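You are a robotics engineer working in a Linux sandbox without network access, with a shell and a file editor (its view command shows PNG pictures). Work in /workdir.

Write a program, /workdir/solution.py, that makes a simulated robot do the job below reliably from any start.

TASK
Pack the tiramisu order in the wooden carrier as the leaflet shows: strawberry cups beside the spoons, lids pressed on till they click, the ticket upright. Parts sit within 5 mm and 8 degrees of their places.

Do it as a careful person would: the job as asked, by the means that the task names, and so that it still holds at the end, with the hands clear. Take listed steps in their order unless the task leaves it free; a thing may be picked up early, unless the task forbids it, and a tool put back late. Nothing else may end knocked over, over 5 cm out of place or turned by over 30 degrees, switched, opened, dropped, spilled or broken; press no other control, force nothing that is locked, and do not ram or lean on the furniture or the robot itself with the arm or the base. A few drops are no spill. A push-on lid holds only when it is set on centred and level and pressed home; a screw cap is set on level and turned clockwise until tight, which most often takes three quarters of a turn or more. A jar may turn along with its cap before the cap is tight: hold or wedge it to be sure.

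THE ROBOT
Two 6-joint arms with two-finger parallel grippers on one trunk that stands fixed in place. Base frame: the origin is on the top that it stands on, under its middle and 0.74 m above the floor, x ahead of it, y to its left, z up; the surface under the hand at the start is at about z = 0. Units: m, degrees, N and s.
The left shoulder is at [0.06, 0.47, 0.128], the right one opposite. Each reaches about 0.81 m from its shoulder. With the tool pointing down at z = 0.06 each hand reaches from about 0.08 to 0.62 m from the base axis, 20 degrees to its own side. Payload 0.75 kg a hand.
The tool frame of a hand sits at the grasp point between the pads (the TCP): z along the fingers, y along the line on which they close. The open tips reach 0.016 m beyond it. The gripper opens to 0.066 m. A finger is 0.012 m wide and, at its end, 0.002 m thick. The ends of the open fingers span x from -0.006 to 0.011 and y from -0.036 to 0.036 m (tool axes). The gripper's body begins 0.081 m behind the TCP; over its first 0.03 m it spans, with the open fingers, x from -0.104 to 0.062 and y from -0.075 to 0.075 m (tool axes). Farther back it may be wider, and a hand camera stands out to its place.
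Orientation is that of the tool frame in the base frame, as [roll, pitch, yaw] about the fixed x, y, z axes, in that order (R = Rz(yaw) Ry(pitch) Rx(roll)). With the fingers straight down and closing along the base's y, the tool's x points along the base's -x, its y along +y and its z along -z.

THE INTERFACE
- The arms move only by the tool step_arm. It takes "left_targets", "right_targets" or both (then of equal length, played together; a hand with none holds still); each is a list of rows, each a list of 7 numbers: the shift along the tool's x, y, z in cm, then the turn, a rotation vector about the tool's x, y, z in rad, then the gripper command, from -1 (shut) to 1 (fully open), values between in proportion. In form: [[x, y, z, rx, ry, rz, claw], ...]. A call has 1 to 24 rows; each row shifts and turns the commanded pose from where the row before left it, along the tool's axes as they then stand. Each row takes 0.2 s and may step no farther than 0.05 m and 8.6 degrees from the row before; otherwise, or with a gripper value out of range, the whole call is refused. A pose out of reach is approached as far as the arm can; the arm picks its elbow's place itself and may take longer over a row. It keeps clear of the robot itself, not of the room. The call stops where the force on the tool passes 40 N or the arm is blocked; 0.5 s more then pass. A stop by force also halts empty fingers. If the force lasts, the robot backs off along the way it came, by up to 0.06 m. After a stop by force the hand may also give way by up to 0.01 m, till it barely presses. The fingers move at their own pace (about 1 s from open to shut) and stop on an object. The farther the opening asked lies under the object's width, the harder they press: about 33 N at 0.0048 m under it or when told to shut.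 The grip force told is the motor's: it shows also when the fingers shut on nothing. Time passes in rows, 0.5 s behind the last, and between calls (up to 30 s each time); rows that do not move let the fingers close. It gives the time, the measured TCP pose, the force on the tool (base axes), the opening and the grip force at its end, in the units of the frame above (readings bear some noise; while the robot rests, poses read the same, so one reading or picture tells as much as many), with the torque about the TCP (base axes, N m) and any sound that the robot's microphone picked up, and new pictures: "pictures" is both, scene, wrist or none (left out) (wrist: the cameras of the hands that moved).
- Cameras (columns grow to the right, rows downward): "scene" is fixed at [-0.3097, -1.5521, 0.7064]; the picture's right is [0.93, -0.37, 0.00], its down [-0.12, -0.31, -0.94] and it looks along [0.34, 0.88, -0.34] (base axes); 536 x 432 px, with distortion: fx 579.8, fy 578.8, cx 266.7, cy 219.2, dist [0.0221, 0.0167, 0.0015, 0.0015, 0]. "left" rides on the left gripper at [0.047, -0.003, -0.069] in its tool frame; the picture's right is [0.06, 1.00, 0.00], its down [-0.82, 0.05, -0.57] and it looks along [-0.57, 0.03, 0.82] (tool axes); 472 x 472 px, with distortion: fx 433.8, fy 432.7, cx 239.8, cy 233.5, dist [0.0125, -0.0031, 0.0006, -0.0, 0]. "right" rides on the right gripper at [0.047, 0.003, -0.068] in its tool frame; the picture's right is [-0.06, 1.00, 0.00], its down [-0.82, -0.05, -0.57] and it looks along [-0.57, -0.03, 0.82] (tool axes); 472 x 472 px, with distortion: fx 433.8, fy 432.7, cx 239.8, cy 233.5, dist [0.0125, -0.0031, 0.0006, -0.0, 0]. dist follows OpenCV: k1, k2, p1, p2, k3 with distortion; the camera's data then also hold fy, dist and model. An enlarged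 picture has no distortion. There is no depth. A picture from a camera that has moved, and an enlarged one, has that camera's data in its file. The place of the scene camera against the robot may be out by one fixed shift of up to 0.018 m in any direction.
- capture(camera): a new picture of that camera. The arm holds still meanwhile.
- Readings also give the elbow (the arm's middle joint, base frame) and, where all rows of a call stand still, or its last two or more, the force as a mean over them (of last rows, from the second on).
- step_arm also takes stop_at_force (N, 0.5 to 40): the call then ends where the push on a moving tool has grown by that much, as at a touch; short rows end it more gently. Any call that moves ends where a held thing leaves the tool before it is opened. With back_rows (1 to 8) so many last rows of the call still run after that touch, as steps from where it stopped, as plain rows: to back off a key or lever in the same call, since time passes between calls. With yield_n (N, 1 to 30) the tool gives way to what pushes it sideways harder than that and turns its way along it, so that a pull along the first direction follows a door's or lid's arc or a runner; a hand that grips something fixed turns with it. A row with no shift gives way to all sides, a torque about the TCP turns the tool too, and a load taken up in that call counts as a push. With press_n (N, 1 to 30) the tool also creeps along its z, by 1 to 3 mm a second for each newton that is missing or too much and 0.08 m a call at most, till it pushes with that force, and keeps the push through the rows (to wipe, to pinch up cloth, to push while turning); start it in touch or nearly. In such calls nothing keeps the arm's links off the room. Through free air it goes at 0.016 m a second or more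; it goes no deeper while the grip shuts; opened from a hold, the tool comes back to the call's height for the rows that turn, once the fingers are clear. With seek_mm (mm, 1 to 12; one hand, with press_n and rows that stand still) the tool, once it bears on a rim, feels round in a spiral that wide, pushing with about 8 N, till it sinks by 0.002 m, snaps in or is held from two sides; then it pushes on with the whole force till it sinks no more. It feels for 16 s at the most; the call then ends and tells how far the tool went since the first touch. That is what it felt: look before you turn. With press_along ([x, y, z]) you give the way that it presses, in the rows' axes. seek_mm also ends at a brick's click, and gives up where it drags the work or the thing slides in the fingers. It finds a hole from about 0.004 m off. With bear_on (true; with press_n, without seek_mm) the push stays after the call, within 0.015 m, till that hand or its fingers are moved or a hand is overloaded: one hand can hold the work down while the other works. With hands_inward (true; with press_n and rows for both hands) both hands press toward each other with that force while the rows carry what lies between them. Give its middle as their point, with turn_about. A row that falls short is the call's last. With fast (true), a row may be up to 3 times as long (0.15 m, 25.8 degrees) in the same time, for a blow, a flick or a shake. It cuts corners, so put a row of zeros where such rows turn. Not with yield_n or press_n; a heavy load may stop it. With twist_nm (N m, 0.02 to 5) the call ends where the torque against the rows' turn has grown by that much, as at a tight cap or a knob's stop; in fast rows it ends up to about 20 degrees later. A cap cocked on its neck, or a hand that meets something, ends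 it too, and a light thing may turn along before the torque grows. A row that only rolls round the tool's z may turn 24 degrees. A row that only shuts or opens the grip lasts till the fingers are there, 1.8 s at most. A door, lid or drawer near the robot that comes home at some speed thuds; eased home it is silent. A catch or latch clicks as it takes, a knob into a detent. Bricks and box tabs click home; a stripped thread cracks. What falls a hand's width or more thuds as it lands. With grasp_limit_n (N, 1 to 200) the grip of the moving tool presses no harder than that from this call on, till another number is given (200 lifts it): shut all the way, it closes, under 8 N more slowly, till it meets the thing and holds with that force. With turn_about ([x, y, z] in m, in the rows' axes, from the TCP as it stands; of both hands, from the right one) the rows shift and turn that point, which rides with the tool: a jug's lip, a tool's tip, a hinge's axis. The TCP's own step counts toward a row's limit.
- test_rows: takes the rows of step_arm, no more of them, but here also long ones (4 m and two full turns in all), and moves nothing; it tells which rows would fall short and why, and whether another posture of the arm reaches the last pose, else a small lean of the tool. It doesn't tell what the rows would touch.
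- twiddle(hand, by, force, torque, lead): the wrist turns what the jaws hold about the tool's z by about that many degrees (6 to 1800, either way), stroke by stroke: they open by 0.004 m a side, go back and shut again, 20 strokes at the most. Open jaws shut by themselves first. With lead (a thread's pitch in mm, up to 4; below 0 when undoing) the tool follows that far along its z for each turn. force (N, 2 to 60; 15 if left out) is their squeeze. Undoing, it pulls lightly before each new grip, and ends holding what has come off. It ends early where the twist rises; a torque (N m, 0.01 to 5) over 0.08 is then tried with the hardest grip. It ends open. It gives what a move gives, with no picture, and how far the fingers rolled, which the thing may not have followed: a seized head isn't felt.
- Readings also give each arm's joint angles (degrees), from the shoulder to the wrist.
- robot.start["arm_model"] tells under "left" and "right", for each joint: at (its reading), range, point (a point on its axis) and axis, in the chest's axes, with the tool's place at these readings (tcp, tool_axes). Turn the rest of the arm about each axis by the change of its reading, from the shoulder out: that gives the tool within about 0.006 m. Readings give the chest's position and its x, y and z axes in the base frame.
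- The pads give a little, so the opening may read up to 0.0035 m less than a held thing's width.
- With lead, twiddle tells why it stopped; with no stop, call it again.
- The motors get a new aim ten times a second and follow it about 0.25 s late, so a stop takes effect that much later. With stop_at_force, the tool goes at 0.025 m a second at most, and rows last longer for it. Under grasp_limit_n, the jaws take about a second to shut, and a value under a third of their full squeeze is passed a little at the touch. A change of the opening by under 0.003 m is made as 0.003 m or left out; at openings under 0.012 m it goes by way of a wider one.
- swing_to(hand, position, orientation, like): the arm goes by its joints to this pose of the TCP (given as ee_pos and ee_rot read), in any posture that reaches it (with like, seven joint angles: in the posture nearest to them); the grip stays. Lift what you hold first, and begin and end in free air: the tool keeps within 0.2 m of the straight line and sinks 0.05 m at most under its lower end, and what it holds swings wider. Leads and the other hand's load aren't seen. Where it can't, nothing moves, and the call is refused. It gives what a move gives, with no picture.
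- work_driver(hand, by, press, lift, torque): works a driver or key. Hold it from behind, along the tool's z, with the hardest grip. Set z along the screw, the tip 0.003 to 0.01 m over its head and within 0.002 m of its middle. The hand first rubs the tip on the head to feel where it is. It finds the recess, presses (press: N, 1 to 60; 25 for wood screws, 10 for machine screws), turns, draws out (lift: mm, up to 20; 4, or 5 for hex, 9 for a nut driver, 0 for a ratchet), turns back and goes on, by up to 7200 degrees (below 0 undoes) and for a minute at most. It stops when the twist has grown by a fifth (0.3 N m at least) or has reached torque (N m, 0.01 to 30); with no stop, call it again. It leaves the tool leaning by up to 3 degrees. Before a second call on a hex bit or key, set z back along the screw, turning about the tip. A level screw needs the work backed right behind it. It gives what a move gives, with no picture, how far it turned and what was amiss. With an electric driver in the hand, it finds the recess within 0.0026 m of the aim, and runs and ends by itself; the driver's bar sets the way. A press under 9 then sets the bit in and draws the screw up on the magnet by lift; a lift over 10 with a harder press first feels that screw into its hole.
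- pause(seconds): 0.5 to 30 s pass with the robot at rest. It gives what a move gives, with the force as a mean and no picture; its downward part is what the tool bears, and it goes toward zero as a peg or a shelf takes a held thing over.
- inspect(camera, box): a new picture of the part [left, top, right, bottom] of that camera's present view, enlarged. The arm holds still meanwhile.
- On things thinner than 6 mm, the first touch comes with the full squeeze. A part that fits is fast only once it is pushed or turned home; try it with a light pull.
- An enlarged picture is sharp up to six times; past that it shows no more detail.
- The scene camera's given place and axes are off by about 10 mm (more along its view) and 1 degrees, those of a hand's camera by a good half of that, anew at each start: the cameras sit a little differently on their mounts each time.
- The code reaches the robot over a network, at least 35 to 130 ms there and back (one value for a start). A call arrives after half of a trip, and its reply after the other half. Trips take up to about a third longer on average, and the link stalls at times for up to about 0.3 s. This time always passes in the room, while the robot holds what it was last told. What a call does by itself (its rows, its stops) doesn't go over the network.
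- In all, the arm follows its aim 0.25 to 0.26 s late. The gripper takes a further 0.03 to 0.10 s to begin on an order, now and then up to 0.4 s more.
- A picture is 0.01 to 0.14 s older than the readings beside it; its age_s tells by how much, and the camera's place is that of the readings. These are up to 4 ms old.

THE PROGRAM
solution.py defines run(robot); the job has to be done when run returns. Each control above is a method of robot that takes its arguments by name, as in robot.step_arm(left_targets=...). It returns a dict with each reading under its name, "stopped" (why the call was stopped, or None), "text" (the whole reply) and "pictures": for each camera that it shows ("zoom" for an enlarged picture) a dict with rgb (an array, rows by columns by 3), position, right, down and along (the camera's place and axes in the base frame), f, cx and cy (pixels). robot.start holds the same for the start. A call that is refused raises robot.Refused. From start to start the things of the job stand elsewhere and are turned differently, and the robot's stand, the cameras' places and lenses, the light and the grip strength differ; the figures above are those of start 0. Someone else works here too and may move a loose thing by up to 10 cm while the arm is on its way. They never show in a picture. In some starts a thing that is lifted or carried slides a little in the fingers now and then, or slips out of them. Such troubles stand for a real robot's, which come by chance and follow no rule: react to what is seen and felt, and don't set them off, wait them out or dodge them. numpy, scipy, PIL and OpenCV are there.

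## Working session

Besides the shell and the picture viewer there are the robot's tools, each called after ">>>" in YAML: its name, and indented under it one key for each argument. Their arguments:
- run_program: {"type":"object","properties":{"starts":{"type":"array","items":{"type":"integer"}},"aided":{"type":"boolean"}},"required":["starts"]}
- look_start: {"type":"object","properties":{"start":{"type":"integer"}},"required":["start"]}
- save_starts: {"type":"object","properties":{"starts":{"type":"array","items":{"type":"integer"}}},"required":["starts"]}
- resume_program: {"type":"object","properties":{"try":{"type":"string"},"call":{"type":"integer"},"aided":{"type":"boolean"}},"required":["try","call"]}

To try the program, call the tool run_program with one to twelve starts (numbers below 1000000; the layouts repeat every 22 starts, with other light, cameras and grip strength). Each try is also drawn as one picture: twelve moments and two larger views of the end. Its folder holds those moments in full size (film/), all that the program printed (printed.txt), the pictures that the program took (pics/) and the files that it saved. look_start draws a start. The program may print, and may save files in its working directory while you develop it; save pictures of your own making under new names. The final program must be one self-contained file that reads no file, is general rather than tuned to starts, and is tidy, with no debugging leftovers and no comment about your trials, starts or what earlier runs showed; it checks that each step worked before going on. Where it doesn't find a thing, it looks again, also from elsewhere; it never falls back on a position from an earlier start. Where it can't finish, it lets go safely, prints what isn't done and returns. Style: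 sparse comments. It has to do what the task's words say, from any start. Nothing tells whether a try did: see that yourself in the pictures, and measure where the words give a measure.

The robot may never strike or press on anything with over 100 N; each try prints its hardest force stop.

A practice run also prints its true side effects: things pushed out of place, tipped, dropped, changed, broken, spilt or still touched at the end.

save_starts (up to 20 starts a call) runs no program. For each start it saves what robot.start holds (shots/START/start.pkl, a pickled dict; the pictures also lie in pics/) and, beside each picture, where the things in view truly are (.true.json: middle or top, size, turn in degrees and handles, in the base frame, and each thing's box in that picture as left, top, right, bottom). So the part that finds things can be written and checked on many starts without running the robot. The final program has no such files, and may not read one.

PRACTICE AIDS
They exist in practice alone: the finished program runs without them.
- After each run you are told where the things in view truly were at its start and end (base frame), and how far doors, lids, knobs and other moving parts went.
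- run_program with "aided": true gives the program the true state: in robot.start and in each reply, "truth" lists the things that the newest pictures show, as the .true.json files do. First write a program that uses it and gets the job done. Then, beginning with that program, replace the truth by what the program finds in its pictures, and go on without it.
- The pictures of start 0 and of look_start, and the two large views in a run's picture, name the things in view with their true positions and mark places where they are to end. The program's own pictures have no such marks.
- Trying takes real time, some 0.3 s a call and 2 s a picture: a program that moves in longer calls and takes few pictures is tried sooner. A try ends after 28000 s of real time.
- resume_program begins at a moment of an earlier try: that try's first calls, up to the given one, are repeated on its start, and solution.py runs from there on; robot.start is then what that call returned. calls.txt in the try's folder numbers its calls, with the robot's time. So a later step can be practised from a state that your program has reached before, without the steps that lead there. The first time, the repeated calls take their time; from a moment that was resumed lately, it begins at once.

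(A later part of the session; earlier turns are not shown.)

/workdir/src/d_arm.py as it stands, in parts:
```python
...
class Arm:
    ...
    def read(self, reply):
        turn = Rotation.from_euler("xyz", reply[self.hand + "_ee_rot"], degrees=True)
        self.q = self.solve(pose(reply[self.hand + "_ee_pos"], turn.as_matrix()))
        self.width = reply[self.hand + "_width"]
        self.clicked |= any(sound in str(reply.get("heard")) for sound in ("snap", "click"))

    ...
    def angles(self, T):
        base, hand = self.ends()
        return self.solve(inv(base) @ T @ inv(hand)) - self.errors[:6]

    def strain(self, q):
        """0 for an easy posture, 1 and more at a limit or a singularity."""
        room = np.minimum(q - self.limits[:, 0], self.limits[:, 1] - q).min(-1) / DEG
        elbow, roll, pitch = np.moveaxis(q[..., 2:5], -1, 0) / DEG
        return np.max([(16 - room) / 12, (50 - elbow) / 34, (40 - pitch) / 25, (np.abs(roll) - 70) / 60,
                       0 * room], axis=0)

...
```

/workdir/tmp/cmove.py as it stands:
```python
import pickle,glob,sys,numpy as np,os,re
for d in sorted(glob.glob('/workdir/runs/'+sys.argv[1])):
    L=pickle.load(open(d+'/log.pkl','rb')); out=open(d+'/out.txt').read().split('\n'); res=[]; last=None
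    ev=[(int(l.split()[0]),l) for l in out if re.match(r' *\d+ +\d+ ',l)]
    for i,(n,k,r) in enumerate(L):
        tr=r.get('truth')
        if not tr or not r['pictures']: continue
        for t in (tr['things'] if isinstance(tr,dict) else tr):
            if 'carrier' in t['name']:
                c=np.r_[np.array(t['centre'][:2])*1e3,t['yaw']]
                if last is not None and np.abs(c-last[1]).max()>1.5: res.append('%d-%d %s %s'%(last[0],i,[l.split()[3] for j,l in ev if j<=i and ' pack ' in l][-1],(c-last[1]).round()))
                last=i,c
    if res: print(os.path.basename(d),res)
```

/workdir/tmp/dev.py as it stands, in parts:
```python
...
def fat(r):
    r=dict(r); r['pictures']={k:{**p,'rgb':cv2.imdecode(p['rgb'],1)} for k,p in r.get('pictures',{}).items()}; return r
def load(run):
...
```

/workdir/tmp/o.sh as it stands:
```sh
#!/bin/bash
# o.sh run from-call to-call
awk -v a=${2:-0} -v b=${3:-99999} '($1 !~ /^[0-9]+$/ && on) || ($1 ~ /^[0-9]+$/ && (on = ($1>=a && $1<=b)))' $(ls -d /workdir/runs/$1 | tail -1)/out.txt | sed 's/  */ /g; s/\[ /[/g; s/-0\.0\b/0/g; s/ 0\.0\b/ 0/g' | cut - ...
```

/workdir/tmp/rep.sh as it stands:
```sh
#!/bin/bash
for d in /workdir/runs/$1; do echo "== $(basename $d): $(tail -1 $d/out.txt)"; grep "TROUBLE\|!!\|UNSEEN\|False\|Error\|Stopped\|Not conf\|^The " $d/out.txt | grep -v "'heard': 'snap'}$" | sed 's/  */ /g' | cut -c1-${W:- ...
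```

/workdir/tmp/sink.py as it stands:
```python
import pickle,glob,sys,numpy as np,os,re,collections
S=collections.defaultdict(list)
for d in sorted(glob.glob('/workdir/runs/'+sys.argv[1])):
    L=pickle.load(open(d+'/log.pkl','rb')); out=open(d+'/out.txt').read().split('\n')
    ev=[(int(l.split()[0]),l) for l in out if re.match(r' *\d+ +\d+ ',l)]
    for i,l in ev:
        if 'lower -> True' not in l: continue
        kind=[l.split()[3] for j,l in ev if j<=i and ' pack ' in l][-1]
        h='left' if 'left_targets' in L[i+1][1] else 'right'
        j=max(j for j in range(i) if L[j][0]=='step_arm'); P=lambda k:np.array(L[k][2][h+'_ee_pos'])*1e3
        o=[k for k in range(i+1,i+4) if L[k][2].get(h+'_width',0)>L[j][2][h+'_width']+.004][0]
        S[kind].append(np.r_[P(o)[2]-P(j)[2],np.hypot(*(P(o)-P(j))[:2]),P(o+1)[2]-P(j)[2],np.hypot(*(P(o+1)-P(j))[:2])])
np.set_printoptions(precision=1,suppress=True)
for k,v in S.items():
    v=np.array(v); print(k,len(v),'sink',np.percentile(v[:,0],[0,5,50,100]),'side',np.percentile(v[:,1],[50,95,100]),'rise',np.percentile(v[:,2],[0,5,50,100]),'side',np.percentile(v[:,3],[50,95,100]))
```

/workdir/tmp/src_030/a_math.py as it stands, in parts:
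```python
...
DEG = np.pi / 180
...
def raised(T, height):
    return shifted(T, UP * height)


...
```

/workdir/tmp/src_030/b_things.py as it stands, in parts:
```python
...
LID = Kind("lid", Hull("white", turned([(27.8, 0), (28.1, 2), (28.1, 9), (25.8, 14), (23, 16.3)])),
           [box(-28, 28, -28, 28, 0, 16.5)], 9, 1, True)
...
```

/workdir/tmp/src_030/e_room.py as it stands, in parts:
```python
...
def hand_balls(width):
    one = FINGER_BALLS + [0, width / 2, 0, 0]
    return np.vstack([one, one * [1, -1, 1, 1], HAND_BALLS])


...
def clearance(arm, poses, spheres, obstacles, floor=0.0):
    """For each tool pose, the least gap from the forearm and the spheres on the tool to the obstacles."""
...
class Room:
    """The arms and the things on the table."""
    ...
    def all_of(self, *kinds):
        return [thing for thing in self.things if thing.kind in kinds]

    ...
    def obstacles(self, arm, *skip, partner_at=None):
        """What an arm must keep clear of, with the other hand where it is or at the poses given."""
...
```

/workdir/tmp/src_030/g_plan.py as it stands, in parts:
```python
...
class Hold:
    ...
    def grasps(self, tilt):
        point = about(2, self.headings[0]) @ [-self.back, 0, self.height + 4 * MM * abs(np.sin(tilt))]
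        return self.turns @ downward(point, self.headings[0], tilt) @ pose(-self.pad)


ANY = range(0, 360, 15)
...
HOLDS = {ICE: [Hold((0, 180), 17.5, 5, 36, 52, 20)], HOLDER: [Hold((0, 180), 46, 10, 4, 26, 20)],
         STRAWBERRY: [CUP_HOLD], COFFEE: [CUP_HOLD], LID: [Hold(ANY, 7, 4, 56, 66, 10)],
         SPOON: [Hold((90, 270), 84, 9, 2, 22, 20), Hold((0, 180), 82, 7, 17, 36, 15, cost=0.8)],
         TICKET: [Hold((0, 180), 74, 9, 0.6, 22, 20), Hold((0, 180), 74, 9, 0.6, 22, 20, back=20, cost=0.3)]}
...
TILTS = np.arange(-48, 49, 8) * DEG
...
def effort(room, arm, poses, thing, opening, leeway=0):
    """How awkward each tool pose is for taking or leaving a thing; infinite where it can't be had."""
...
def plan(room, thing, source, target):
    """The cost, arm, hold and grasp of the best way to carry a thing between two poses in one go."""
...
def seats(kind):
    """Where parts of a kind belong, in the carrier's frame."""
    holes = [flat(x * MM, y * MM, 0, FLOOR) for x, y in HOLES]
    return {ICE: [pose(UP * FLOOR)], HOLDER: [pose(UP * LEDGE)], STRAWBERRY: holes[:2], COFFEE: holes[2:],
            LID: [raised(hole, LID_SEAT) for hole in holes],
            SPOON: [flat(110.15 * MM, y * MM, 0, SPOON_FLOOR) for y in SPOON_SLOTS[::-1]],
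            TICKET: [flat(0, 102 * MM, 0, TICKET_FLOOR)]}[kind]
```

>>> run_program:
  starts: [56,57,58,59,60,61,62,63,64,65]
  aided: true

```text
start 56: the program ran to its end; ended at 732 s after 483 calls; force stops 0; side effects: none; picture: runs/031_start56/film.png
truly, at the start (base frame, m): wooden dessert carrier middle [0.308, 0.069, 0.02], turned -98.0 degrees; ice pack middle [0.393, 0.576, 0.012], turned 10.0 degrees; card pot holder middle [0.291, 0.362, 0.029], turned -95.0 degrees; coffee tiramisu cup middle [0.11, -0.005, 0.03], turned 3.0 degrees; strawberry tiramisu cup middle [0.236, -0.111, 0.03], turned -73.0 degrees; coffee tiramisu cup middle [0.476, -0.049, 0.03], turned -150.0 degrees; strawberry tiramisu cup middle [0.273, -0.267, 0.03], turned 6.0 degrees; wooden dessert spoon middle [0.503, 0.465, 0.053], turned -90.0 degrees; wooden dessert spoon middle [0.503, 0.425, 0.053], turned -90.0 degrees; wooden dessert spoon middle [0.497, 0.385, 0.053], turned -90.0 degrees; wooden dessert spoon middle [0.503, 0.345, 0.053], turned -90.0 degrees; order ticket middle [0.502, 0.265, 0.049], turned -90.0 degrees; domed lid middle [0.407, -0.374, 0.008], turned -81.0 degrees; domed lid middle [0.435, -0.183, 0.008], turned -82.0 degrees; domed lid middle [0.499, -0.292, 0.008], turned -82.0 degrees; leaflet middle [0.639, -0.02, 0.133], turned -90.0 degrees
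truly, at the end (base frame, m): wooden dessert carrier middle [0.247, 0.136, 0.02], turned -98.0 degrees; card pot holder middle [0.241, 0.148, 0.06], turned -98.0 degrees; coffee tiramisu cup middle [0.293, 0.183, 0.035], turned -20.0 degrees; strawberry tiramisu cup middle [0.283, 0.101, 0.035], turned -38.0 degrees; coffee tiramisu cup middle [0.2, 0.195, 0.035], turned -128.0 degrees; strawberry tiramisu cup middle [0.188, 0.115, 0.035], turned 26.0 degrees; wooden dessert spoon middle [0.503, 0.465, 0.053], turned -90.0 degrees; wooden dessert spoon middle [0.503, 0.425, 0.053], turned -90.0 degrees; wooden dessert spoon middle [0.497, 0.385, 0.053], turned -90.0 degrees; wooden dessert spoon middle [0.503, 0.345, 0.053], turned -90.0 degrees; order ticket middle [0.502, 0.265, 0.049], turned -90.0 degrees; domed lid middle [0.198, -0.424, 0.008], turned -161.0 degrees; domed lid middle [0.188, 0.115, 0.066], turned -47.0 degrees; domed lid middle [0.435, -0.183, 0.008], turned -82.0 degrees; domed lid middle [0.283, 0.101, 0.066], turned -4.0 degrees; bread tray middle [0.255, -0.81, 0.015], turned -90.0 degrees
Stopped, as the lid can't be brought to its place. Not packed: lid, lid, spoon, spoon, spoon, spoon, ticket.

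start 57: the program ran to its end; ended at 1046 s after 782 calls; force stops 0; side effects: none; picture: runs/031_start57/film.png
truly, at the start (base frame, m): wooden dessert carrier middle [0.395, 0.071, 0.02], turned -74.0 degrees; ice pack middle [0.318, 0.546, 0.012], turned -143.0 degrees; card pot holder middle [0.257, 0.345, 0.029], turned 64.0 degrees; coffee tiramisu cup middle [0.155, -0.049, 0.03], turned 12.0 degrees; strawberry tiramisu cup middle [0.268, -0.137, 0.03], turned -47.0 degrees; coffee tiramisu cup middle [0.366, -0.158, 0.03], turned -10.0 degrees; strawberry tiramisu cup middle [0.298, -0.233, 0.03], turned -86.0 degrees; wooden dessert spoon middle [0.502, 0.465, 0.053], turned -90.0 degrees; wooden dessert spoon middle [0.502, 0.425, 0.053], turned -90.0 degrees; wooden dessert spoon middle [0.497, 0.385, 0.053], turned -90.0 degrees; wooden dessert spoon middle [0.502, 0.345, 0.053], turned -90.0 degrees; order ticket middle [0.501, 0.265, 0.049], turned -90.0 degrees; domed lid middle [0.13, -0.335, 0.008], turned 103.0 degrees; domed lid middle [0.326, -0.367, 0.008], turned 117.0 degrees; domed lid middle [0.463, -0.169, 0.008], turned -76.0 degrees; domed lid middle [0.488, -0.306, 0.008], turned 78.0 degrees
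truly, at the end (base frame, m): wooden dessert carrier middle [0.396, 0.072, 0.02], turned -74.0 degrees; ice pack middle [0.386, 0.078, 0.017], turned 106.0 degrees; card pot holder middle [0.386, 0.079, 0.06], turned -74.0 degrees; coffee tiramisu cup middle [0.42, 0.133, 0.035], turned 88.0 degrees; strawberry tiramisu cup middle [0.444, 0.052, 0.035], turned 13.0 degrees; coffee tiramisu cup middle [0.329, 0.108, 0.035], turned -39.0 degrees; wooden dessert spoon middle [0.361, -0.043, 0.055], turned -74.0 degrees; wooden dessert spoon middle [0.398, -0.031, 0.055], turned -74.0 degrees; wooden dessert spoon middle [0.437, -0.02, 0.055], turned -74.0 degrees; wooden dessert spoon middle [0.477, -0.01, 0.055], turned -74.0 degrees; order ticket middle [0.485, 0.107, 0.063], turned -74.0 degrees; domed lid middle [0.329, 0.108, 0.066], turned -105.0 degrees; domed lid middle [0.42, 0.133, 0.066], turned 75.0 degrees; domed lid middle [0.444, 0.052, 0.066], turned -138.0 degrees; domed lid middle [0.352, 0.026, 0.066], turned 124.0 degrees; bread tray middle [0.255, -0.81, 0.015], turned -90.0 degrees

start 58: the program ran to its end; ended at 1069 s after 786 calls; force stops 0; side effects: none; picture: runs/031_start58/film.png
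truly, at the start (base frame, m): wooden dessert carrier middle [0.369, 0.067, 0.02], turned -94.0 degrees; ice pack middle [0.2, 0.587, 0.012], turned -66.0 degrees; card pot holder middle [0.314, 0.359, 0.029], turned 30.0 degrees; coffee tiramisu cup middle [0.201, -0.055, 0.03], turned 109.0 degrees; strawberry tiramisu cup middle [0.129, -0.186, 0.03], turned -99.0 degrees; coffee tiramisu cup middle [0.388, -0.126, 0.03], turned -2.0 degrees; strawberry tiramisu cup middle [0.204, -0.227, 0.03], turned -86.0 degrees; wooden dessert spoon middle [0.502, 0.465, 0.053], turned -90.0 degrees; wooden dessert spoon middle [0.502, 0.425, 0.053], turned -90.0 degrees; wooden dessert spoon middle [0.497, 0.385, 0.053], turned -90.0 degrees; wooden dessert spoon middle [0.502, 0.345, 0.053], turned -90.0 degrees; order ticket middle [0.501, 0.265, 0.049], turned -90.0 degrees; domed lid middle [0.195, -0.386, 0.008], turned -170.0 degrees; domed lid middle [0.388, -0.363, 0.008], turned -94.0 degrees; domed lid middle [0.46, -0.115, 0.008], turned -87.0 degrees; domed lid middle [0.414, -0.213, 0.008], turned 13.0 degrees
truly, at the end (base frame, m): wooden dessert carrier middle [0.369, 0.068, 0.02], turned -94.0 degrees; ice pack middle [0.364, 0.079, 0.017], turned 85.0 degrees; card pot holder middle [0.364, 0.08, 0.06], turned -94.0 degrees; coffee tiramisu cup middle [0.413, 0.118, 0.035], turned 151.0 degrees; strawberry tiramisu cup middle [0.41, 0.034, 0.035], turned -89.0 degrees; coffee tiramisu cup middle [0.318, 0.127, 0.035], turned 14.0 degrees; strawberry tiramisu cup middle [0.312, 0.043, 0.035], turned -105.0 degrees; wooden dessert spoon middle [0.336, -0.029, 0.055], turned -95.0 degrees; wooden dessert spoon middle [0.293, -0.027, 0.055], turned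 -95.0 degrees; wooden dessert spoon middle [0.417, -0.035, 0.055], turned -95.0 degrees; wooden dessert spoon middle [0.377, -0.033, 0.055], turned -95.0 degrees; order ticket middle [0.465, 0.069, 0.063], turned -95.0 degrees; domed lid middle [0.318, 0.127, 0.066], turned 21.0 degrees; domed lid middle [0.413, 0.118, 0.066], turned -129.0 degrees; domed lid middle [0.41, 0.034, 0.066], turned -122.0 degrees; domed lid middle [0.312, 0.043, 0.066], turned 10.0 degrees

start 59: the program ran to its end; ended at 1379 s after 1073 calls; force stops 0; side effects: none; picture: runs/031_start59/film.png
truly, at the start (base frame, m): wooden dessert carrier middle [0.377, 0.056, 0.02], turned 79.0 degrees; ice pack middle [0.415, 0.505, 0.012], turned 118.0 degrees; card pot holder middle [0.305, 0.306, 0.029], turned -97.0 degrees; coffee tiramisu cup middle [0.203, -0.064, 0.03], turned -59.0 degrees; strawberry tiramisu cup middle [0.184, -0.16, 0.03], turned -98.0 degrees; coffee tiramisu cup middle [0.334, -0.136, 0.03], turned -26.0 degrees; strawberry tiramisu cup middle [0.341, -0.237, 0.03], turned 51.0 degrees; wooden dessert spoon middle [0.502, 0.465, 0.053], turned -90.0 degrees; wooden dessert spoon middle [0.502, 0.425, 0.053], turned -90.0 degrees; wooden dessert spoon middle [0.497, 0.385, 0.053], turned -90.0 degrees; wooden dessert spoon middle [0.502, 0.345, 0.053], turned -90.0 degrees; order ticket middle [0.501, 0.265, 0.049], turned -90.0 degrees; domed lid middle [0.173, -0.31, 0.008], turned 5.0 degrees; domed lid middle [0.391, -0.391, 0.008], turned 150.0 degrees; domed lid middle [0.455, -0.132, 0.008], turned 76.0 degrees; domed lid middle [0.461, -0.256, 0.008], turned -62.0 degrees
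truly, at the end (base frame, m): wooden dessert carrier middle [0.377, 0.061, 0.02], turned 78.0 degrees; card pot holder middle [0.382, 0.051, 0.06], turned -102.0 degrees; coffee tiramisu cup middle [0.326, 0.019, 0.035], turned -116.0 degrees; strawberry tiramisu cup middle [0.439, 0.082, 0.035], turned -20.0 degrees; coffee tiramisu cup middle [0.419, 0.001, 0.035], turned -69.0 degrees; strawberry tiramisu cup middle [0.344, 0.101, 0.035], turned -141.0 degrees; wooden dessert spoon middle [0.348, 0.168, 0.055], turned -102.0 degrees; wooden dessert spoon middle [0.383, 0.163, 0.055], turned -102.0 degrees; wooden dessert spoon middle [0.423, 0.155, 0.055], turned -102.0 degrees; wooden dessert spoon middle [0.466, 0.144, 0.055], turned -102.0 degrees; order ticket middle [0.284, 0.08, 0.063], turned 77.0 degrees; domed lid middle [0.419, 0.001, 0.066], turned -143.0 degrees; domed lid middle [0.326, 0.019, 0.066], turned 168.0 degrees; domed lid middle [0.344, 0.101, 0.066], turned 64.0 degrees; domed lid middle [0.439, 0.082, 0.066], turned -119.0 degrees; bread tray middle [0.255, -0.81, 0.015], turned -90.0 degrees

start 60: the program ran to its end; ended at 1096 s after 795 calls; force stops 0; side effects: none; picture: runs/031_start60/film.png
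truly, at the start (base frame, m): wooden dessert carrier middle [0.306, 0.12, 0.02], turned -81.0 degrees; ice pack middle [0.25, 0.564, 0.012], turned 126.0 degrees; card pot holder middle [0.29, 0.369, 0.029], turned -166.0 degrees; coffee tiramisu cup middle [0.141, -0.01, 0.03], turned 167.0 degrees; coffee tiramisu cup middle [0.302, -0.097, 0.03], turned 9.0 degrees; strawberry tiramisu cup middle [0.164, -0.218, 0.03], turned 68.0 degrees; wooden dessert spoon middle [0.453, 0.465, 0.053], turned -90.0 degrees; wooden dessert spoon middle [0.453, 0.425, 0.053], turned -90.0 degrees; wooden dessert spoon middle [0.447, 0.385, 0.053], turned -90.0 degrees; wooden dessert spoon middle [0.453, 0.345, 0.053], turned -90.0 degrees; order ticket middle [0.452, 0.265, 0.049], turned -90.0 degrees; domed lid middle [0.035, -0.271, 0.008], turned 99.0 degrees; domed lid middle [0.305, -0.266, 0.008], turned 82.0 degrees; domed lid middle [0.42, -0.197, 0.008], turned -13.0 degrees; domed lid middle [0.423, -0.306, 0.008], turned 115.0 degrees; leaflet middle [0.585, 0.019, 0.133], turned -90.0 degrees
truly, at the end (base frame, m): wooden dessert carrier middle [0.306, 0.12, 0.02], turned -81.0 degrees; card pot holder middle [0.297, 0.13, 0.06], turned 99.0 degrees; coffee tiramisu cup middle [0.338, 0.178, 0.035], turned -109.0 degrees; strawberry tiramisu cup middle [0.351, 0.097, 0.035], turned -152.0 degrees; coffee tiramisu cup middle [0.243, 0.164, 0.035], turned 18.0 degrees; wooden dessert spoon middle [0.372, 0.03, 0.055], turned -81.0 degrees; wooden dessert spoon middle [0.336, 0.024, 0.055], turned -81.0 degrees; wooden dessert spoon middle [0.297, 0.018, 0.055], turned -81.0 degrees; order ticket middle [0.398, 0.145, 0.063], turned -81.0 degrees; domed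 lid middle [0.351, 0.097, 0.066], turned -76.0 degrees; domed lid middle [0.243, 0.164, 0.066], turned 77.0 degrees; domed lid middle [0.338, 0.178, 0.066], turned -62.0 degrees; domed lid middle [0.257, 0.084, 0.066], turned 153.0 degrees; bread tray middle [0.205, -0.81, 0.015], turned -90.0 degrees

start 61: the program ran to its end; ended at 1168 s after 893 calls; force stops 0; side effects: none; picture: runs/031_start61/film.png
truly, at the start (base frame, m): wooden dessert carrier middle [0.411, -0.024, 0.02], turned -94.0 degrees; ice pack middle [0.255, 0.421, 0.012], turned 89.0 degrees; card pot holder middle [0.227, 0.228, 0.029], turned -176.0 degrees; coffee tiramisu cup middle [0.224, -0.178, 0.03], turned 129.0 degrees; strawberry tiramisu cup middle [0.242, -0.302, 0.03], turned 100.0 degrees; coffee tiramisu cup middle [0.362, -0.227, 0.03], turned 48.0 degrees; strawberry tiramisu cup middle [0.338, -0.334, 0.03], turned 41.0 degrees; wooden dessert spoon middle [0.502, 0.365, 0.053], turned -90.0 degrees; wooden dessert spoon middle [0.502, 0.325, 0.053], turned -90.0 degrees; wooden dessert spoon middle [0.497, 0.285, 0.053], turned -90.0 degrees; wooden dessert spoon middle [0.503, 0.245, 0.053], turned -90.0 degrees; order ticket middle [0.502, 0.165, 0.049], turned -90.0 degrees; domed lid middle [0.155, -0.271, 0.008], turned -99.0 degrees; domed lid middle [0.209, -0.432, 0.008], turned -71.0 degrees; domed lid middle [0.449, -0.216, 0.008], turned -107.0 degrees; domed lid middle [0.434, -0.369, 0.008], turned -124.0 degrees
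truly, at the end (base frame, m): wooden dessert carrier middle [0.411, -0.025, 0.02], turned -93.0 degrees; card pot holder middle [0.405, -0.014, 0.06], turned 87.0 degrees; coffee tiramisu cup middle [0.359, 0.032, 0.035], turned 94.0 degrees; strawberry tiramisu cup middle [0.45, -0.058, 0.035], turned 68.0 degrees; coffee tiramisu cup middle [0.457, 0.026, 0.035], turned 29.0 degrees; strawberry tiramisu cup middle [0.353, -0.054, 0.035], turned 36.0 degrees; wooden dessert spoon middle [0.34, -0.123, 0.055], turned -93.0 degrees; wooden dessert spoon middle [0.38, -0.124, 0.055], turned -94.0 degrees; wooden dessert spoon middle [0.42, -0.126, 0.055], turned 87.0 degrees; wooden dessert spoon middle [0.46, -0.128, 0.055], turned -93.0 degrees; order ticket middle [0.505, -0.022, 0.063], turned -93.0 degrees; domed lid middle [0.457, 0.026, 0.066], turned 167.0 degrees; domed lid middle [0.359, 0.032, 0.066], turned 94.0 degrees; domed lid middle [0.353, -0.054, 0.066], turned -95.0 degrees; domed lid middle [0.45, -0.058, 0.066], turned -153.0 degrees

start 62: the program ran to its end; ended at 1018 s after 750 calls; force stops 0; side effects: none; picture: runs/031_start62/film.png
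truly, at the start (base frame, m): wooden dessert carrier middle [0.313, -0.028, 0.02], turned -88.0 degrees; ice pack middle [0.299, 0.442, 0.012], turned -137.0 degrees; card pot holder middle [0.152, 0.224, 0.029], turned -21.0 degrees; coffee tiramisu cup middle [0.243, -0.256, 0.03], turned 180.0 degrees; coffee tiramisu cup middle [0.356, -0.21, 0.03], turned 179.0 degrees; strawberry tiramisu cup middle [0.34, -0.283, 0.03], turned 15.0 degrees; wooden dessert spoon middle [0.503, 0.365, 0.053], turned -90.0 degrees; wooden dessert spoon middle [0.503, 0.325, 0.053], turned -90.0 degrees; wooden dessert spoon middle [0.497, 0.285, 0.053], turned -90.0 degrees; wooden dessert spoon middle [0.503, 0.245, 0.053], turned -90.0 degrees; order ticket middle [0.502, 0.165, 0.049], turned -90.0 degrees; domed lid middle [0.236, -0.452, 0.008], turned -157.0 degrees; domed lid middle [0.435, -0.506, 0.008], turned 39.0 degrees; domed lid middle [0.458, -0.249, 0.008], turned -89.0 degrees; domed lid middle [0.411, -0.378, 0.008], turned 59.0 degrees; leaflet middle [0.637, -0.111, 0.133], turned -91.0 degrees
truly, at the end (base frame, m): wooden dessert carrier middle [0.313, -0.027, 0.02], turned -88.0 degrees; card pot holder middle [0.304, -0.018, 0.06], turned -88.0 degrees; coffee tiramisu cup middle [0.351, 0.026, 0.035], turned 168.0 degrees; strawberry tiramisu cup middle [0.258, -0.063, 0.035], turned 24.0 degrees; coffee tiramisu cup middle [0.255, 0.023, 0.035], turned 152.0 degrees; strawberry tiramisu cup middle [0.353, -0.057, 0.035], turned 3.0 degrees; wooden dessert spoon middle [0.253, -0.13, 0.055], turned -88.0 degrees; wooden dessert spoon middle [0.368, -0.125, 0.055], turned -87.0 degrees; wooden dessert spoon middle [0.293, -0.128, 0.055], turned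 -88.0 degrees; wooden dessert spoon middle [0.333, -0.126, 0.055], turned -88.0 degrees; order ticket middle [0.406, -0.014, 0.063], turned -88.0 degrees; domed lid middle [0.255, 0.023, 0.066], turned -108.0 degrees; domed lid middle [0.351, 0.026, 0.066], turned 88.0 degrees; domed lid middle [0.258, -0.063, 0.066], turned -71.0 degrees; domed lid middle [0.353, -0.057, 0.066], turned 77.0 degrees

start 63: the program ran to its end; ended at 1179 s after 853 calls; force stops 0; side effects: none; picture: runs/031_start63/film.png
truly, at the start (base frame, m): wooden dessert carrier middle [0.335, 0.094, 0.02], turned -117.0 degrees; ice pack middle [0.293, 0.548, 0.012], turned -177.0 degrees; card pot holder middle [0.259, 0.366, 0.029], turned 170.0 degrees; coffee tiramisu cup middle [0.149, -0.147, 0.03], turned -90.0 degrees; strawberry tiramisu cup middle [0.204, -0.294, 0.03], turned -164.0 degrees; coffee tiramisu cup middle [0.264, -0.107, 0.03], turned -36.0 degrees; strawberry tiramisu cup middle [0.295, -0.215, 0.03], turned 21.0 degrees; wooden dessert spoon middle [0.502, 0.465, 0.053], turned -90.0 degrees; wooden dessert spoon middle [0.502, 0.425, 0.053], turned -90.0 degrees; wooden dessert spoon middle [0.497, 0.385, 0.053], turned -90.0 degrees; wooden dessert spoon middle [0.502, 0.345, 0.053], turned -90.0 degrees; order ticket middle [0.501, 0.265, 0.049], turned -90.0 degrees; domed lid middle [0.198, -0.433, 0.008], turned -91.0 degrees; domed lid middle [0.422, -0.415, 0.008], turned 5.0 degrees; domed lid middle [0.474, -0.147, 0.008], turned 50.0 degrees; domed lid middle [0.567, -0.292, 0.008], turned -51.0 degrees
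truly, at the end (base frame, m): wooden dessert carrier middle [0.245, 0.128, 0.02], turned -117.0 degrees; card pot holder middle [0.243, 0.141, 0.06], turned 64.0 degrees; coffee tiramisu cup middle [0.219, 0.198, 0.035], turned -41.0 degrees; coffee tiramisu cup middle [0.304, 0.159, 0.035], turned 13.0 degrees; strawberry tiramisu cup middle [0.267, 0.082, 0.035], turned 85.0 degrees; wooden dessert spoon middle [0.248, 0.014, 0.055], turned -117.0 degrees; wooden dessert spoon middle [0.213, 0.033, 0.055], turned -117.0 degrees; wooden dessert spoon middle [0.141, 0.068, 0.055], turned -117.0 degrees; order ticket middle [0.335, 0.094, 0.063], turned -117.0 degrees; domed lid middle [0.219, 0.198, 0.066], turned 137.0 degrees; domed lid middle [0.304, 0.159, 0.066], turned 124.0 degrees; domed lid middle [0.267, 0.082, 0.066], turned 114.0 degrees; domed lid middle [0.181, 0.126, 0.066], turned -31.0 degrees; bread tray middle [0.255, -0.81, 0.015], turned -90.0 degrees

start 64: the program ran to its end; ended at 1144 s after 868 calls; force stops 0; side effects: none; picture: runs/031_start64/film.png
truly, at the start (base frame, m): wooden dessert carrier middle [0.26, -0.026, 0.02], turned -93.0 degrees; ice pack middle [0.262, 0.482, 0.012], turned -151.0 degrees; card pot holder middle [0.262, 0.243, 0.029], turned -116.0 degrees; strawberry tiramisu cup middle [0.145, -0.294, 0.03], turned -60.0 degrees; coffee tiramisu cup middle [0.312, -0.194, 0.03], turned -12.0 degrees; strawberry tiramisu cup middle [0.19, -0.201, 0.03], turned 121.0 degrees; wooden dessert spoon middle [0.452, 0.415, 0.053], turned -90.0 degrees; wooden dessert spoon middle [0.452, 0.375, 0.053], turned -90.0 degrees; wooden dessert spoon middle [0.447, 0.335, 0.053], turned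 -90.0 degrees; wooden dessert spoon middle [0.453, 0.295, 0.053], turned -90.0 degrees; order ticket middle [0.452, 0.215, 0.049], turned -90.0 degrees; domed lid middle [0.274, -0.341, 0.008], turned -175.0 degrees; domed lid middle [0.38, -0.454, 0.008], turned 85.0 degrees; domed lid middle [0.401, -0.243, 0.008], turned -128.0 degrees; domed lid middle [0.49, -0.372, 0.008], turned -79.0 degrees; leaflet middle [0.568, -0.067, 0.133], turned -86.0 degrees
truly, at the end (base frame, m): wooden dessert carrier middle [0.26, -0.026, 0.02], turned -93.0 degrees; ice pack middle [0.254, -0.016, 0.017], turned 87.0 degrees; card pot holder middle [0.253, -0.016, 0.06], turned -92.0 degrees; coffee tiramisu cup middle [0.207, 0.028, 0.035], turned -155.0 degrees; strawberry tiramisu cup middle [0.203, -0.054, 0.035], turned -108.0 degrees; strawberry tiramisu cup middle [0.299, -0.059, 0.035], turned 58.0 degrees; wooden dessert spoon middle [0.187, -0.122, 0.055], turned 87.0 degrees; wooden dessert spoon middle [0.231, -0.125, 0.055], turned -92.0 degrees; wooden dessert spoon middle [0.27, -0.126, 0.055], turned -93.0 degrees; order ticket middle [0.356, -0.02, 0.063], turned -93.0 degrees; domed lid middle [0.203, -0.054, 0.066], turned -162.0 degrees; domed lid middle [0.305, 0.025, 0.066], turned 127.0 degrees; domed lid middle [0.207, 0.028, 0.066], turned -26.0 degrees; domed lid middle [0.299, -0.059, 0.066], turned -66.0 degrees

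start 65: the program ran to its end; ended at 1089 s after 818 calls; force stops 0; side effects: none; picture: runs/031_start65/film.png
truly, at the start (base frame, m): wooden dessert carrier middle [0.312, 0.084, 0.02], turned -97.0 degrees; ice pack middle [0.395, 0.571, 0.012], turned 103.0 degrees; card pot holder middle [0.296, 0.334, 0.029], turned -80.0 degrees; coffee tiramisu cup middle [0.201, -0.091, 0.03], turned -168.0 degrees; strawberry tiramisu cup middle [0.116, -0.112, 0.03], turned 80.0 degrees; coffee tiramisu cup middle [0.364, -0.118, 0.03], turned 170.0 degrees; strawberry tiramisu cup middle [0.233, -0.166, 0.03], turned -6.0 degrees; wooden dessert spoon middle [0.503, 0.465, 0.053], turned -90.0 degrees; wooden dessert spoon middle [0.503, 0.425, 0.053], turned -90.0 degrees; wooden dessert spoon middle [0.497, 0.385, 0.053], turned -90.0 degrees; wooden dessert spoon middle [0.503, 0.345, 0.053], turned -90.0 degrees; order ticket middle [0.502, 0.265, 0.049], turned -90.0 degrees; domed lid middle [0.11, -0.291, 0.008], turned 53.0 degrees; domed lid middle [0.366, -0.305, 0.008], turned 140.0 degrees; domed lid middle [0.465, -0.096, 0.008], turned -46.0 degrees; domed lid middle [0.425, -0.215, 0.008], turned -85.0 degrees
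truly, at the end (base frame, m): wooden dessert carrier middle [0.312, 0.084, 0.02], turned -97.0 degrees; card pot holder middle [0.306, 0.095, 0.06], turned -96.0 degrees; coffee tiramisu cup middle [0.359, 0.132, 0.035], turned -114.0 degrees; strawberry tiramisu cup middle [0.253, 0.058, 0.035], turned 30.0 degrees; coffee tiramisu cup middle [0.264, 0.141, 0.035], turned -154.0 degrees; strawberry tiramisu cup middle [0.35, 0.05, 0.035], turned 48.0 degrees; wooden dessert spoon middle [0.356, -0.022, 0.055], turned -97.0 degrees; wooden dessert spoon middle [0.315, -0.016, 0.055], turned -96.0 degrees; wooden dessert spoon middle [0.275, -0.012, 0.055], turned -97.0 degrees; wooden dessert spoon middle [0.236, -0.007, 0.055], turned -97.0 degrees; order ticket middle [0.405, 0.084, 0.062], turned -97.0 degrees; domed lid middle [0.264, 0.141, 0.066], turned -165.0 degrees; domed lid middle [0.253, 0.058, 0.066], turned 150.0 degrees; domed lid middle [0.35, 0.05, 0.066], turned 24.0 degrees; domed lid middle [0.359, 0.132, 0.066], turned -150.0 degrees; bread tray middle [0.255, -0.81, 0.015], turned -90.0 degrees
```

```bash
cd /workdir; cat > tmp/rep2.sh <<'EOF'
W=${W:-130} bash /workdir/tmp/rep.sh "$1" | awk '/lower -> False/{n++; next} /^==/{if(n)print "   lowerFalse x" n; n=0} {print} END{if(n)print "   lowerFalse x" n}'
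EOF
bash tmp/rep2.sh '031*'; python3 tmp/sink.py '031*'; python3 tmp/cmove.py '031*';  W=200 bash tmp/o.sh 031_start56 405 490 | grep -v "fit#.*\(straw\|coffee\)" | tail -70
```

```text
== 031_start56:  483   732 end, real 651 s
 482 728 pack TROUBLE the lid can't be brought to its place
Stopped, as the lid can't be brought to its place. Not packed: lid, lid, spoon, spoon, spoon, spoon, ticket.
== 031_start57:  782  1046 end, real 1045 s
 93 156 pick TROUBLE the pot holder isn't where it was
   lowerFalse x1
== 031_start58:  786  1069 end, real 1106 s
   lowerFalse x1
== 031_start59: 1073  1379 end, real 1427 s
 875 1137 place TROUBLE the ticket won't go in
 992 1271 pick TROUBLE the ticket isn't where it was
 998 1280 pick TROUBLE the ticket isn't where it was
   lowerFalse x11
== 031_start60:  795  1096 end, real 1149 s
   lowerFalse x2
== 031_start61:  893  1168 end, real 1176 s
 315 432 pick TROUBLE the lid isn't where it was
   lowerFalse x1
== 031_start62:  750  1018 end, real 1036 s
== 031_start63:  853  1179 end, real 1185 s
 70 137 track TROUBLE the carrier isn't where it was
 70 137 place TROUBLE the carrier isn't where it was
   lowerFalse x1
== 031_start64:  868  1144 end, real 1134 s
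 763 994 !! step_arm stopped in row 6 (left hand): the held thing left the tool; the commanded pose is now the measured one {}
 763 994 pick TROUBLE the spoon slipped out of the fingers
   lowerFalse x1
== 031_start65:  818  1089 end, real 1084 s
   lowerFalse x3
left 10 sink [-0.3 -0.2  0.   1.7] side [0.4 1.6 2.1] rise [35.1 35.6 37.2 43.5] side [1.2 3.6 4.3]
pot 10 sink [-1.7 -1.2 -0.1  1.1] side [0.4 1.4 1.4] rise [34.  34.2 36.4 38.7] side [1.  3.1 3.1]
strawberry 20 sink [-3.8 -1.  -0.2  1.3] side [0.6 1.5 1.7] rise [28.2 33.2 37.1 44.4] side [1.  3.4 3.5]
coffee 20 sink [-1.3 -1.1 -0.1  2.6] side [0.6 1.2 1.3] rise [33.8 34.6 36.3 48.7] side [1.2 2.8 3.1]
lid 38 sink [-3.3 -2.1  0.   3.5] side [0.7 1.2 2.1] rise [31.4 32.4 37.2 44.2] side [1.3 2.7 3.6]
spoon 39 sink [-1.9 -1.3  0.   2.2] side [0.5 1.2 1.3] rise [30.1 33.7 37.1 45.4] side [1.  2.8 3.1]
ticket 9 sink [-2.6 -1.6  0.1  0.8] side [0.3 0.9 1.2] rise [29.3 31.2 39.2 40.6] side [1.2 1.7 1.7]
 409 600 descend gate 16: 26.2/1.8 22.9/0.4 19.8/0.3 17.3/0.6 13.9/0.1 11.8/0.6 9.9/0.4 6.9/0.5 2.6/0.6 -1.2/0.9 [-0.1 -0.4 0.1]
 410 602 shut 55.3 F 8.6
 412 604 fit#505 r lid OK 0.91/0.91 71 [-0.2 -0.1 0.6 -0.1 -0.2 0] tru [6.0 -1.5 0.2] y82 t0
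 415 612 fit#506 l carrie OK 1.00/1.00 185 [-0.3 0.3 0 0.1 0 -0.1] tru [8.1 -0.5 0] y-0 t0
 418 613 fit#507 l carrie OK 1.00/1.00 180 [-0.2 0.2 -0.1 0.1 0 0] tru [8.1 -0.5 -0.1] y-0 t0
 418 613 fit#508 r lid OK 0.93/0.93 76 [-0.2 -0.1 -6.1 -0.6 2.5 0] tru [7.7 0.6 -0.3] y84 t3
 418 613 fit#509 r carrie OK 1.00/1.00 37 [-0.1 0.1 -0.1 0 0 0] tru [8.1 -0.5 -0.1] y-0 t0
 418 613 fit#510 l lid OK 1.00/1.00 50 [-0.4 -0.4 0.1 0.1 0 0] tru [7.5 0 -0.3] y84 t3
 429 624 descend gate 7: 15.6/0.5 13.3/0.8 12.2/0.4 12.5/0.7 9.8/0.6 7.6/1.4 4.3/0.8 4.1/0.7 3.5/0.4 2.9/1.2 1.1/1.8 0.1/1.2!3 [-0.4 0.3 -0.1]
 431 624 fit#511 l carrie OK 1.00/1.00 135 [-0.1 -0.1 -0.3 0.1 0 -0.1] tru [7.8 -0.4 -0.2] y-0 t0
 431 624 fit#512 r lid OK 0.93/0.93 51 [0.4 0.1 0.9 0.1 -0.5 0] tru [8.1 0 0.1] y84 t0
 431 624 fit#513 r carrie OK 0.91/0.91 20 [-0.1 0.1 0.3 0 0 0] tru [8.0 -0.5 0.3] y-0 t0
 431 624 fit#514 l lid OK 1.00/1.00 44 [-0.5 -0.3 0 0.2 -0.1 0] tru [7.7 -0.4 -0.5] y84 t0
 431 624 lower -> True
 434 629 press_on right lid
 435 634 shut 0 F 25.1
 448 647 descend gate 8: 38.8/4.4 32.8/1.2 27.5/0.8 18.6/1.1 10.4/0.6 8.0/0.5 5.1/0.7 5.0/0.4 5.1/1.0 5.0/0.8 4.9/0.7!3 5.2/1.8!4 5.1/1.9!6 4.9/1.8!7 [-0.7 0.1 0.1]
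 449 648 !! step_arm None {'heard': 'snap'}
 450 648 press [3 15 23] [0 4 15] [0.5 1.4 1.4 0.1 -0.5 0.1]
 451 650 press_on -> True
 451 650 check lid
 455 658 fit#515 l carrie OK 1.00/1.00 237 [0.1 -0.4 -0.1 0 0 0] tru [7.5 -0.6 -0.1] y-0 t0
 455 658 fit#516 l lid OK 1.00/1.00 75 [1.8 1.6 -0.1 0 0 0] tru [7.6 -0.5 0.1] y84 t0
 455 658 pack lid 
 455 658 search lid
 458 666 fit#521 r lid OK 1.00/1.00 96 [-0.8 -0.3 -0.5 0 0.1 0] tru [7.0 -0.9 -0.3] y82 t0
 458 666 search -> True
 458 666 recover 
 458 666 search carrier
 461 673 fit#522 l carrie OK 0.99/0.99 396 [0.0 -0.2 -0.2 0 0 0.1] tru [7.6 -0.5 -0.2] y-0 t0
 461 673 search -> True
 461 673 search lid
 464 681 fit#523 r lid OK 1.00/1.00 96 [-0.6 0.4 -0.7 -0.1 0 0] tru [6.3 -0.5 -0.4] y82 t0
 464 681 search -> True
 464 681 recover 
 464 681 search carrier
 467 690 fit#524 l carrie OK 0.99/0.99 383 [0 -0.1 0.2 0 0 -0.1] tru [7.5 -0.5 0.2] y-0 t0
 467 690 search -> True
 467 690 search lid
 470 698 fit#525 r lid OK 1.00/1.00 96 [0.6 -1.7 -0.2 -0.1 0 -0.1] tru [7.0 -2.2 0] y82 t0
 470 698 search -> True
 470 698 recover 
 470 698 search carrier
 473 705 fit#526 l carrie OK 1.00/1.00 398 [0.2 0.1 -0.1 0 0 0.1] tru [7.6 -0.7 -0.1] y-0 t0
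 473 705 search -> True
 473 705 search lid
 476 713 fit#527 r lid OK 1.00/1.00 96 [0.0 0.9 0.3 0.1 0 0.1] tru [7.0 -1.3 0.5] y82 t0
 476 713 search -> True
 476 713 recover 
 476 713 search carrier
 479 721 fit#528 l carrie OK 0.99/0.99 386 [0 0 -0.2 0 0.1 0] tru [7.6 -0.8 -0.2] y-0 t0
 479 721 search -> True
 479 721 search lid
 482 728 fit#529 r lid OK 1.00/1.00 96 [-0.1 0.5 -0.9 -0.1 0.1 0] tru [6.9 -0.7 -0.6] y82 t0
 482 728 search -> True
 482 728 pack TROUBLE the lid can't be brought to its place
Stopped, as the lid can't be brought to its place. Not packed: lid, lid, spoon, spoon, spoon, spoon, ticket.
 483 732 end, real 651 sTraceback (most recent call last):
  File "/workdir/tmp/cmove.py", line 11, in <module>
    if last is not None and np.abs(c-last[1]).max()>1.5: res.append('%d-%d %s %s'%(last[0],i,[l.split()[3] for j,l in ev if j<=i and ' pack ' in l][-1],(c-last[1]).round()))
                                                                                             ~~~~~~~~~~~~~~~~~~~~~~~~~~~~~~~~~~~~~~~~~~~~~~~~~~~~~~^^^^
IndexError: list index out of range
```

```bash
cd /workdir; cat >> tmp/dev.py <<'EOF'
def restore(run,call=None):
    d=glob.glob(f'/workdir/runs/{run}')[0]; L=pickle.load(open(d+'/log.pkl','rb')); S=pickle.load(open(d+'/states.pkl','rb'))
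    class Rb: start=fat(L[0][2])
    R=Room(Rb); k=max(i for i in S if call is None or i<=call); st=pickle.loads(S[k])
    for a,s in zip(R.arms,st['arms']): vars(a).update(s)
    for t,s in zip(R.things,st['things']): vars(t).update({**s,'base':None if s['base'] is None else R.things[s['base']]})
    return R,L
EOF
cat > tmp/q1.py <<'EOF'
exec(open('/workdir/tmp/dev.py').read())
R,L=restore('031_start56')
for t in R.things: print(t.kind.name,t.T[:3,3]*1e3,t.base and t.base.kind.name)
hold=HOLDS[LID][0]; target=R.carrier.T@seats(LID)[2]; print(target[:3,3])
for t in R.all_of(LID):
    if t.base: continue
    print(t.T[:2,3],plan(R,t,t.T,target)[0])
    for arm in R.arms:
        for name,T in (('src',t.T),('tgt',target)):
            print('   ',arm.hand,name,' '.join('%d:%.1f'%(round(tl/DEG),e) for tl in TILTS for e in [effort(R,arm,T@hold.grasps(tl),t,hold.opening).min()] if e<9))
for arm in R.arms:
  for tl in TILTS[::2]:
    P=target@hold.grasps(tl); s=np.maximum(arm.strain(arm.angles(P)),arm.strain(arm.angles(raised(P,.045))))
    g=clearance(arm,P,hand_balls(hold.opening),R.obstacles(arm,t,partner_at=[]),-1)
    print(arm.hand,round(tl/DEG),' '.join('%d:%.0f'%(h,x*1e3) for h,x,y in zip(ANY,g,s) if y<.97))
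EOF
python3 tmp/q1.py; W=220 bash tmp/o.sh 031_start64 748 785
```

```text
carrier [249.25 146.36   0.  ] None
leaflet [543. -24.   0.] None
rack [509.9  348.63   0.  ] None
ice pack [249.45 145.92   5.14] carrier
pot holder [249.91 147.58  31.11] carrier
strawberry cup [195.37 112.19   4.94] carrier
strawberry cup [289.43  98.3    4.81] carrier
coffee cup [301.21 181.46   4.92] carrier
coffee cup [208.08 194.97   5.02] carrier
lid [ 204.04 -424.9     0.  ] None
lid [195.82 114.54  57.93] carrier
lid [290.75 100.62  57.92] carrier
lid [ 442.78 -183.63    0.  ] None
spoon [509.86 343.13   6.  ] rack
spoon [510.12 383.13   6.  ] rack
spoon [510.39 423.13   6.  ] rack
spoon [510.65 463.13   6.  ] rack
ticket [509.34 263.13   6.  ] rack
[0.3  0.18 0.06]
[ 0.2  -0.42] 2.243061819340853
    left src 
    left tgt -48:0.4 -40:0.3 -32:0.2 -24:0.2 -16:0.2 -8:0.2 0:0.2 8:0.2 16:0.2 24:0.2 32:0.3 40:0.4 48:0.5
    right src -48:0.2 -40:0.1 -32:0.1 -24:0.1 -16:0.3 16:1.1 24:0.3 32:0.4 40:0.6 48:0.9
    right tgt -40:2.1 40:2.1 48:1.5
[ 0.44 -0.18] 1.7368670134145807
    left src 
    left tgt -48:0.4 -40:0.3 -32:0.2 -24:0.2 -16:0.2 -8:0.2 0:0.2 8:0.2 16:0.2 24:0.2 32:0.3 40:0.4 48:0.5
    right src -48:0.2 -40:0.2 -32:0.1 -24:0.1 -16:0.0 -8:0.0 0:0.0 8:0.0 16:0.0 24:0.1 32:0.1 40:0.2 48:0.3
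    right tgt -40:2.1 40:2.1 48:1.5
left -48 0:-11 15:-0 90:7 105:7 120:7 135:6 150:6 165:6 180:3 195:-5 210:-10 240:-10 255:-11 270:-11 285:-7 300:-17 315:-17 330:-17 345:-10
left -32 0:-5 15:1 30:6 45:5 60:4 75:6 90:7 105:7 120:7 135:6 150:6 165:6 180:-0 195:-5 210:-9 240:-6 255:-5 270:1 285:5 300:4 315:-3 330:-9 345:-10
left -16 0:-4 15:1 30:5 45:6 60:7 75:7 90:7 105:7 120:7 135:6 150:6 165:3 180:-1 195:-4 210:-6 240:-0 255:5 270:7 285:7 300:7 315:3 330:-6 345:-6
left 0 0:-2 15:-2 30:0 45:5 60:7 75:7 90:7 105:7 120:7 135:6 150:6 165:-1 180:-2 195:-2 210:-2 240:7 255:7 270:7 285:7 300:7 315:6 330:1 345:-2
left 16 0:-1 15:-4 30:-3 45:-1 60:5 75:7 90:7 105:7 120:7 135:6 150:-1 165:-4 180:-3 195:-1 210:3 255:7 270:7 285:7 300:7 315:6 330:6 345:-0
left 32 0:-1 15:-4 30:-8 45:-7 60:-1 75:3 90:7 105:7 120:7 135:2 150:-8 165:-8 180:-5 195:1 210:6 255:7 270:7 285:7 300:7 315:6 330:6 345:5
left 48 0:1 15:-4 30:-9 60:-8 75:-8 90:-2 105:5 120:2 135:-4 150:-14 165:-10 180:-8 195:1 270:7 285:7 300:7 315:6 330:6 345:6
right -48 0:-11 15:-0 315:-17 330:-17
right -32 
right -16 
right 0 
right 16 
right 32 
right 48 135:-4 150:-14 165:-10 180:-8 195:1
 749 977 fit#423 l spoon OK 0.98/0.98 83 [0.1 -0.9 -0.7 -3.7 -0.7 0.4] tru [-4.7 2.2 -0.8] y0 t3
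 761 990 descend gate 21: 33.2/0.9 25.7/1.4 24.4/1.1 20.2/0.6 18.9/0.3 16.0/0.7 13.2/1.0 9.4/0.7 4.3/0.4 -1.1/0.5 [0.0 -0.3 0.3]
 762 992 shut 16.2 F 16.2
 763 994 !! step_arm stopped in row 6 (left hand): the held thing left the tool; the commanded pose is now the measured one {}
 763 994 pick TROUBLE the spoon slipped out of the fingers
 763 994 recover 
 766 998 search carrier
 770 1008 fit#424 r carrie OK 0.99/0.99 251 [-0.4 -0.1 -0.2 0 0 0] tru [-5.7 3.0 -0.2] y0 t0
 770 1008 search -> True
 770 1008 search rack
 773 1015 fit#425 l rack OK 0.98/0.99 143 [0.0 0.6 -0.8 -0.1 0 0.1] 
 773 1015 search -> True
 773 1015 pick left spoon tilt 24 w17
 775 1021 fit#426 l spoon OK 0.99/0.99 83 [-2.0 -3.6 -1.2 -9.1 3.6 0.1] tru [-5.9 3.5 -0.9] y1 t10
```

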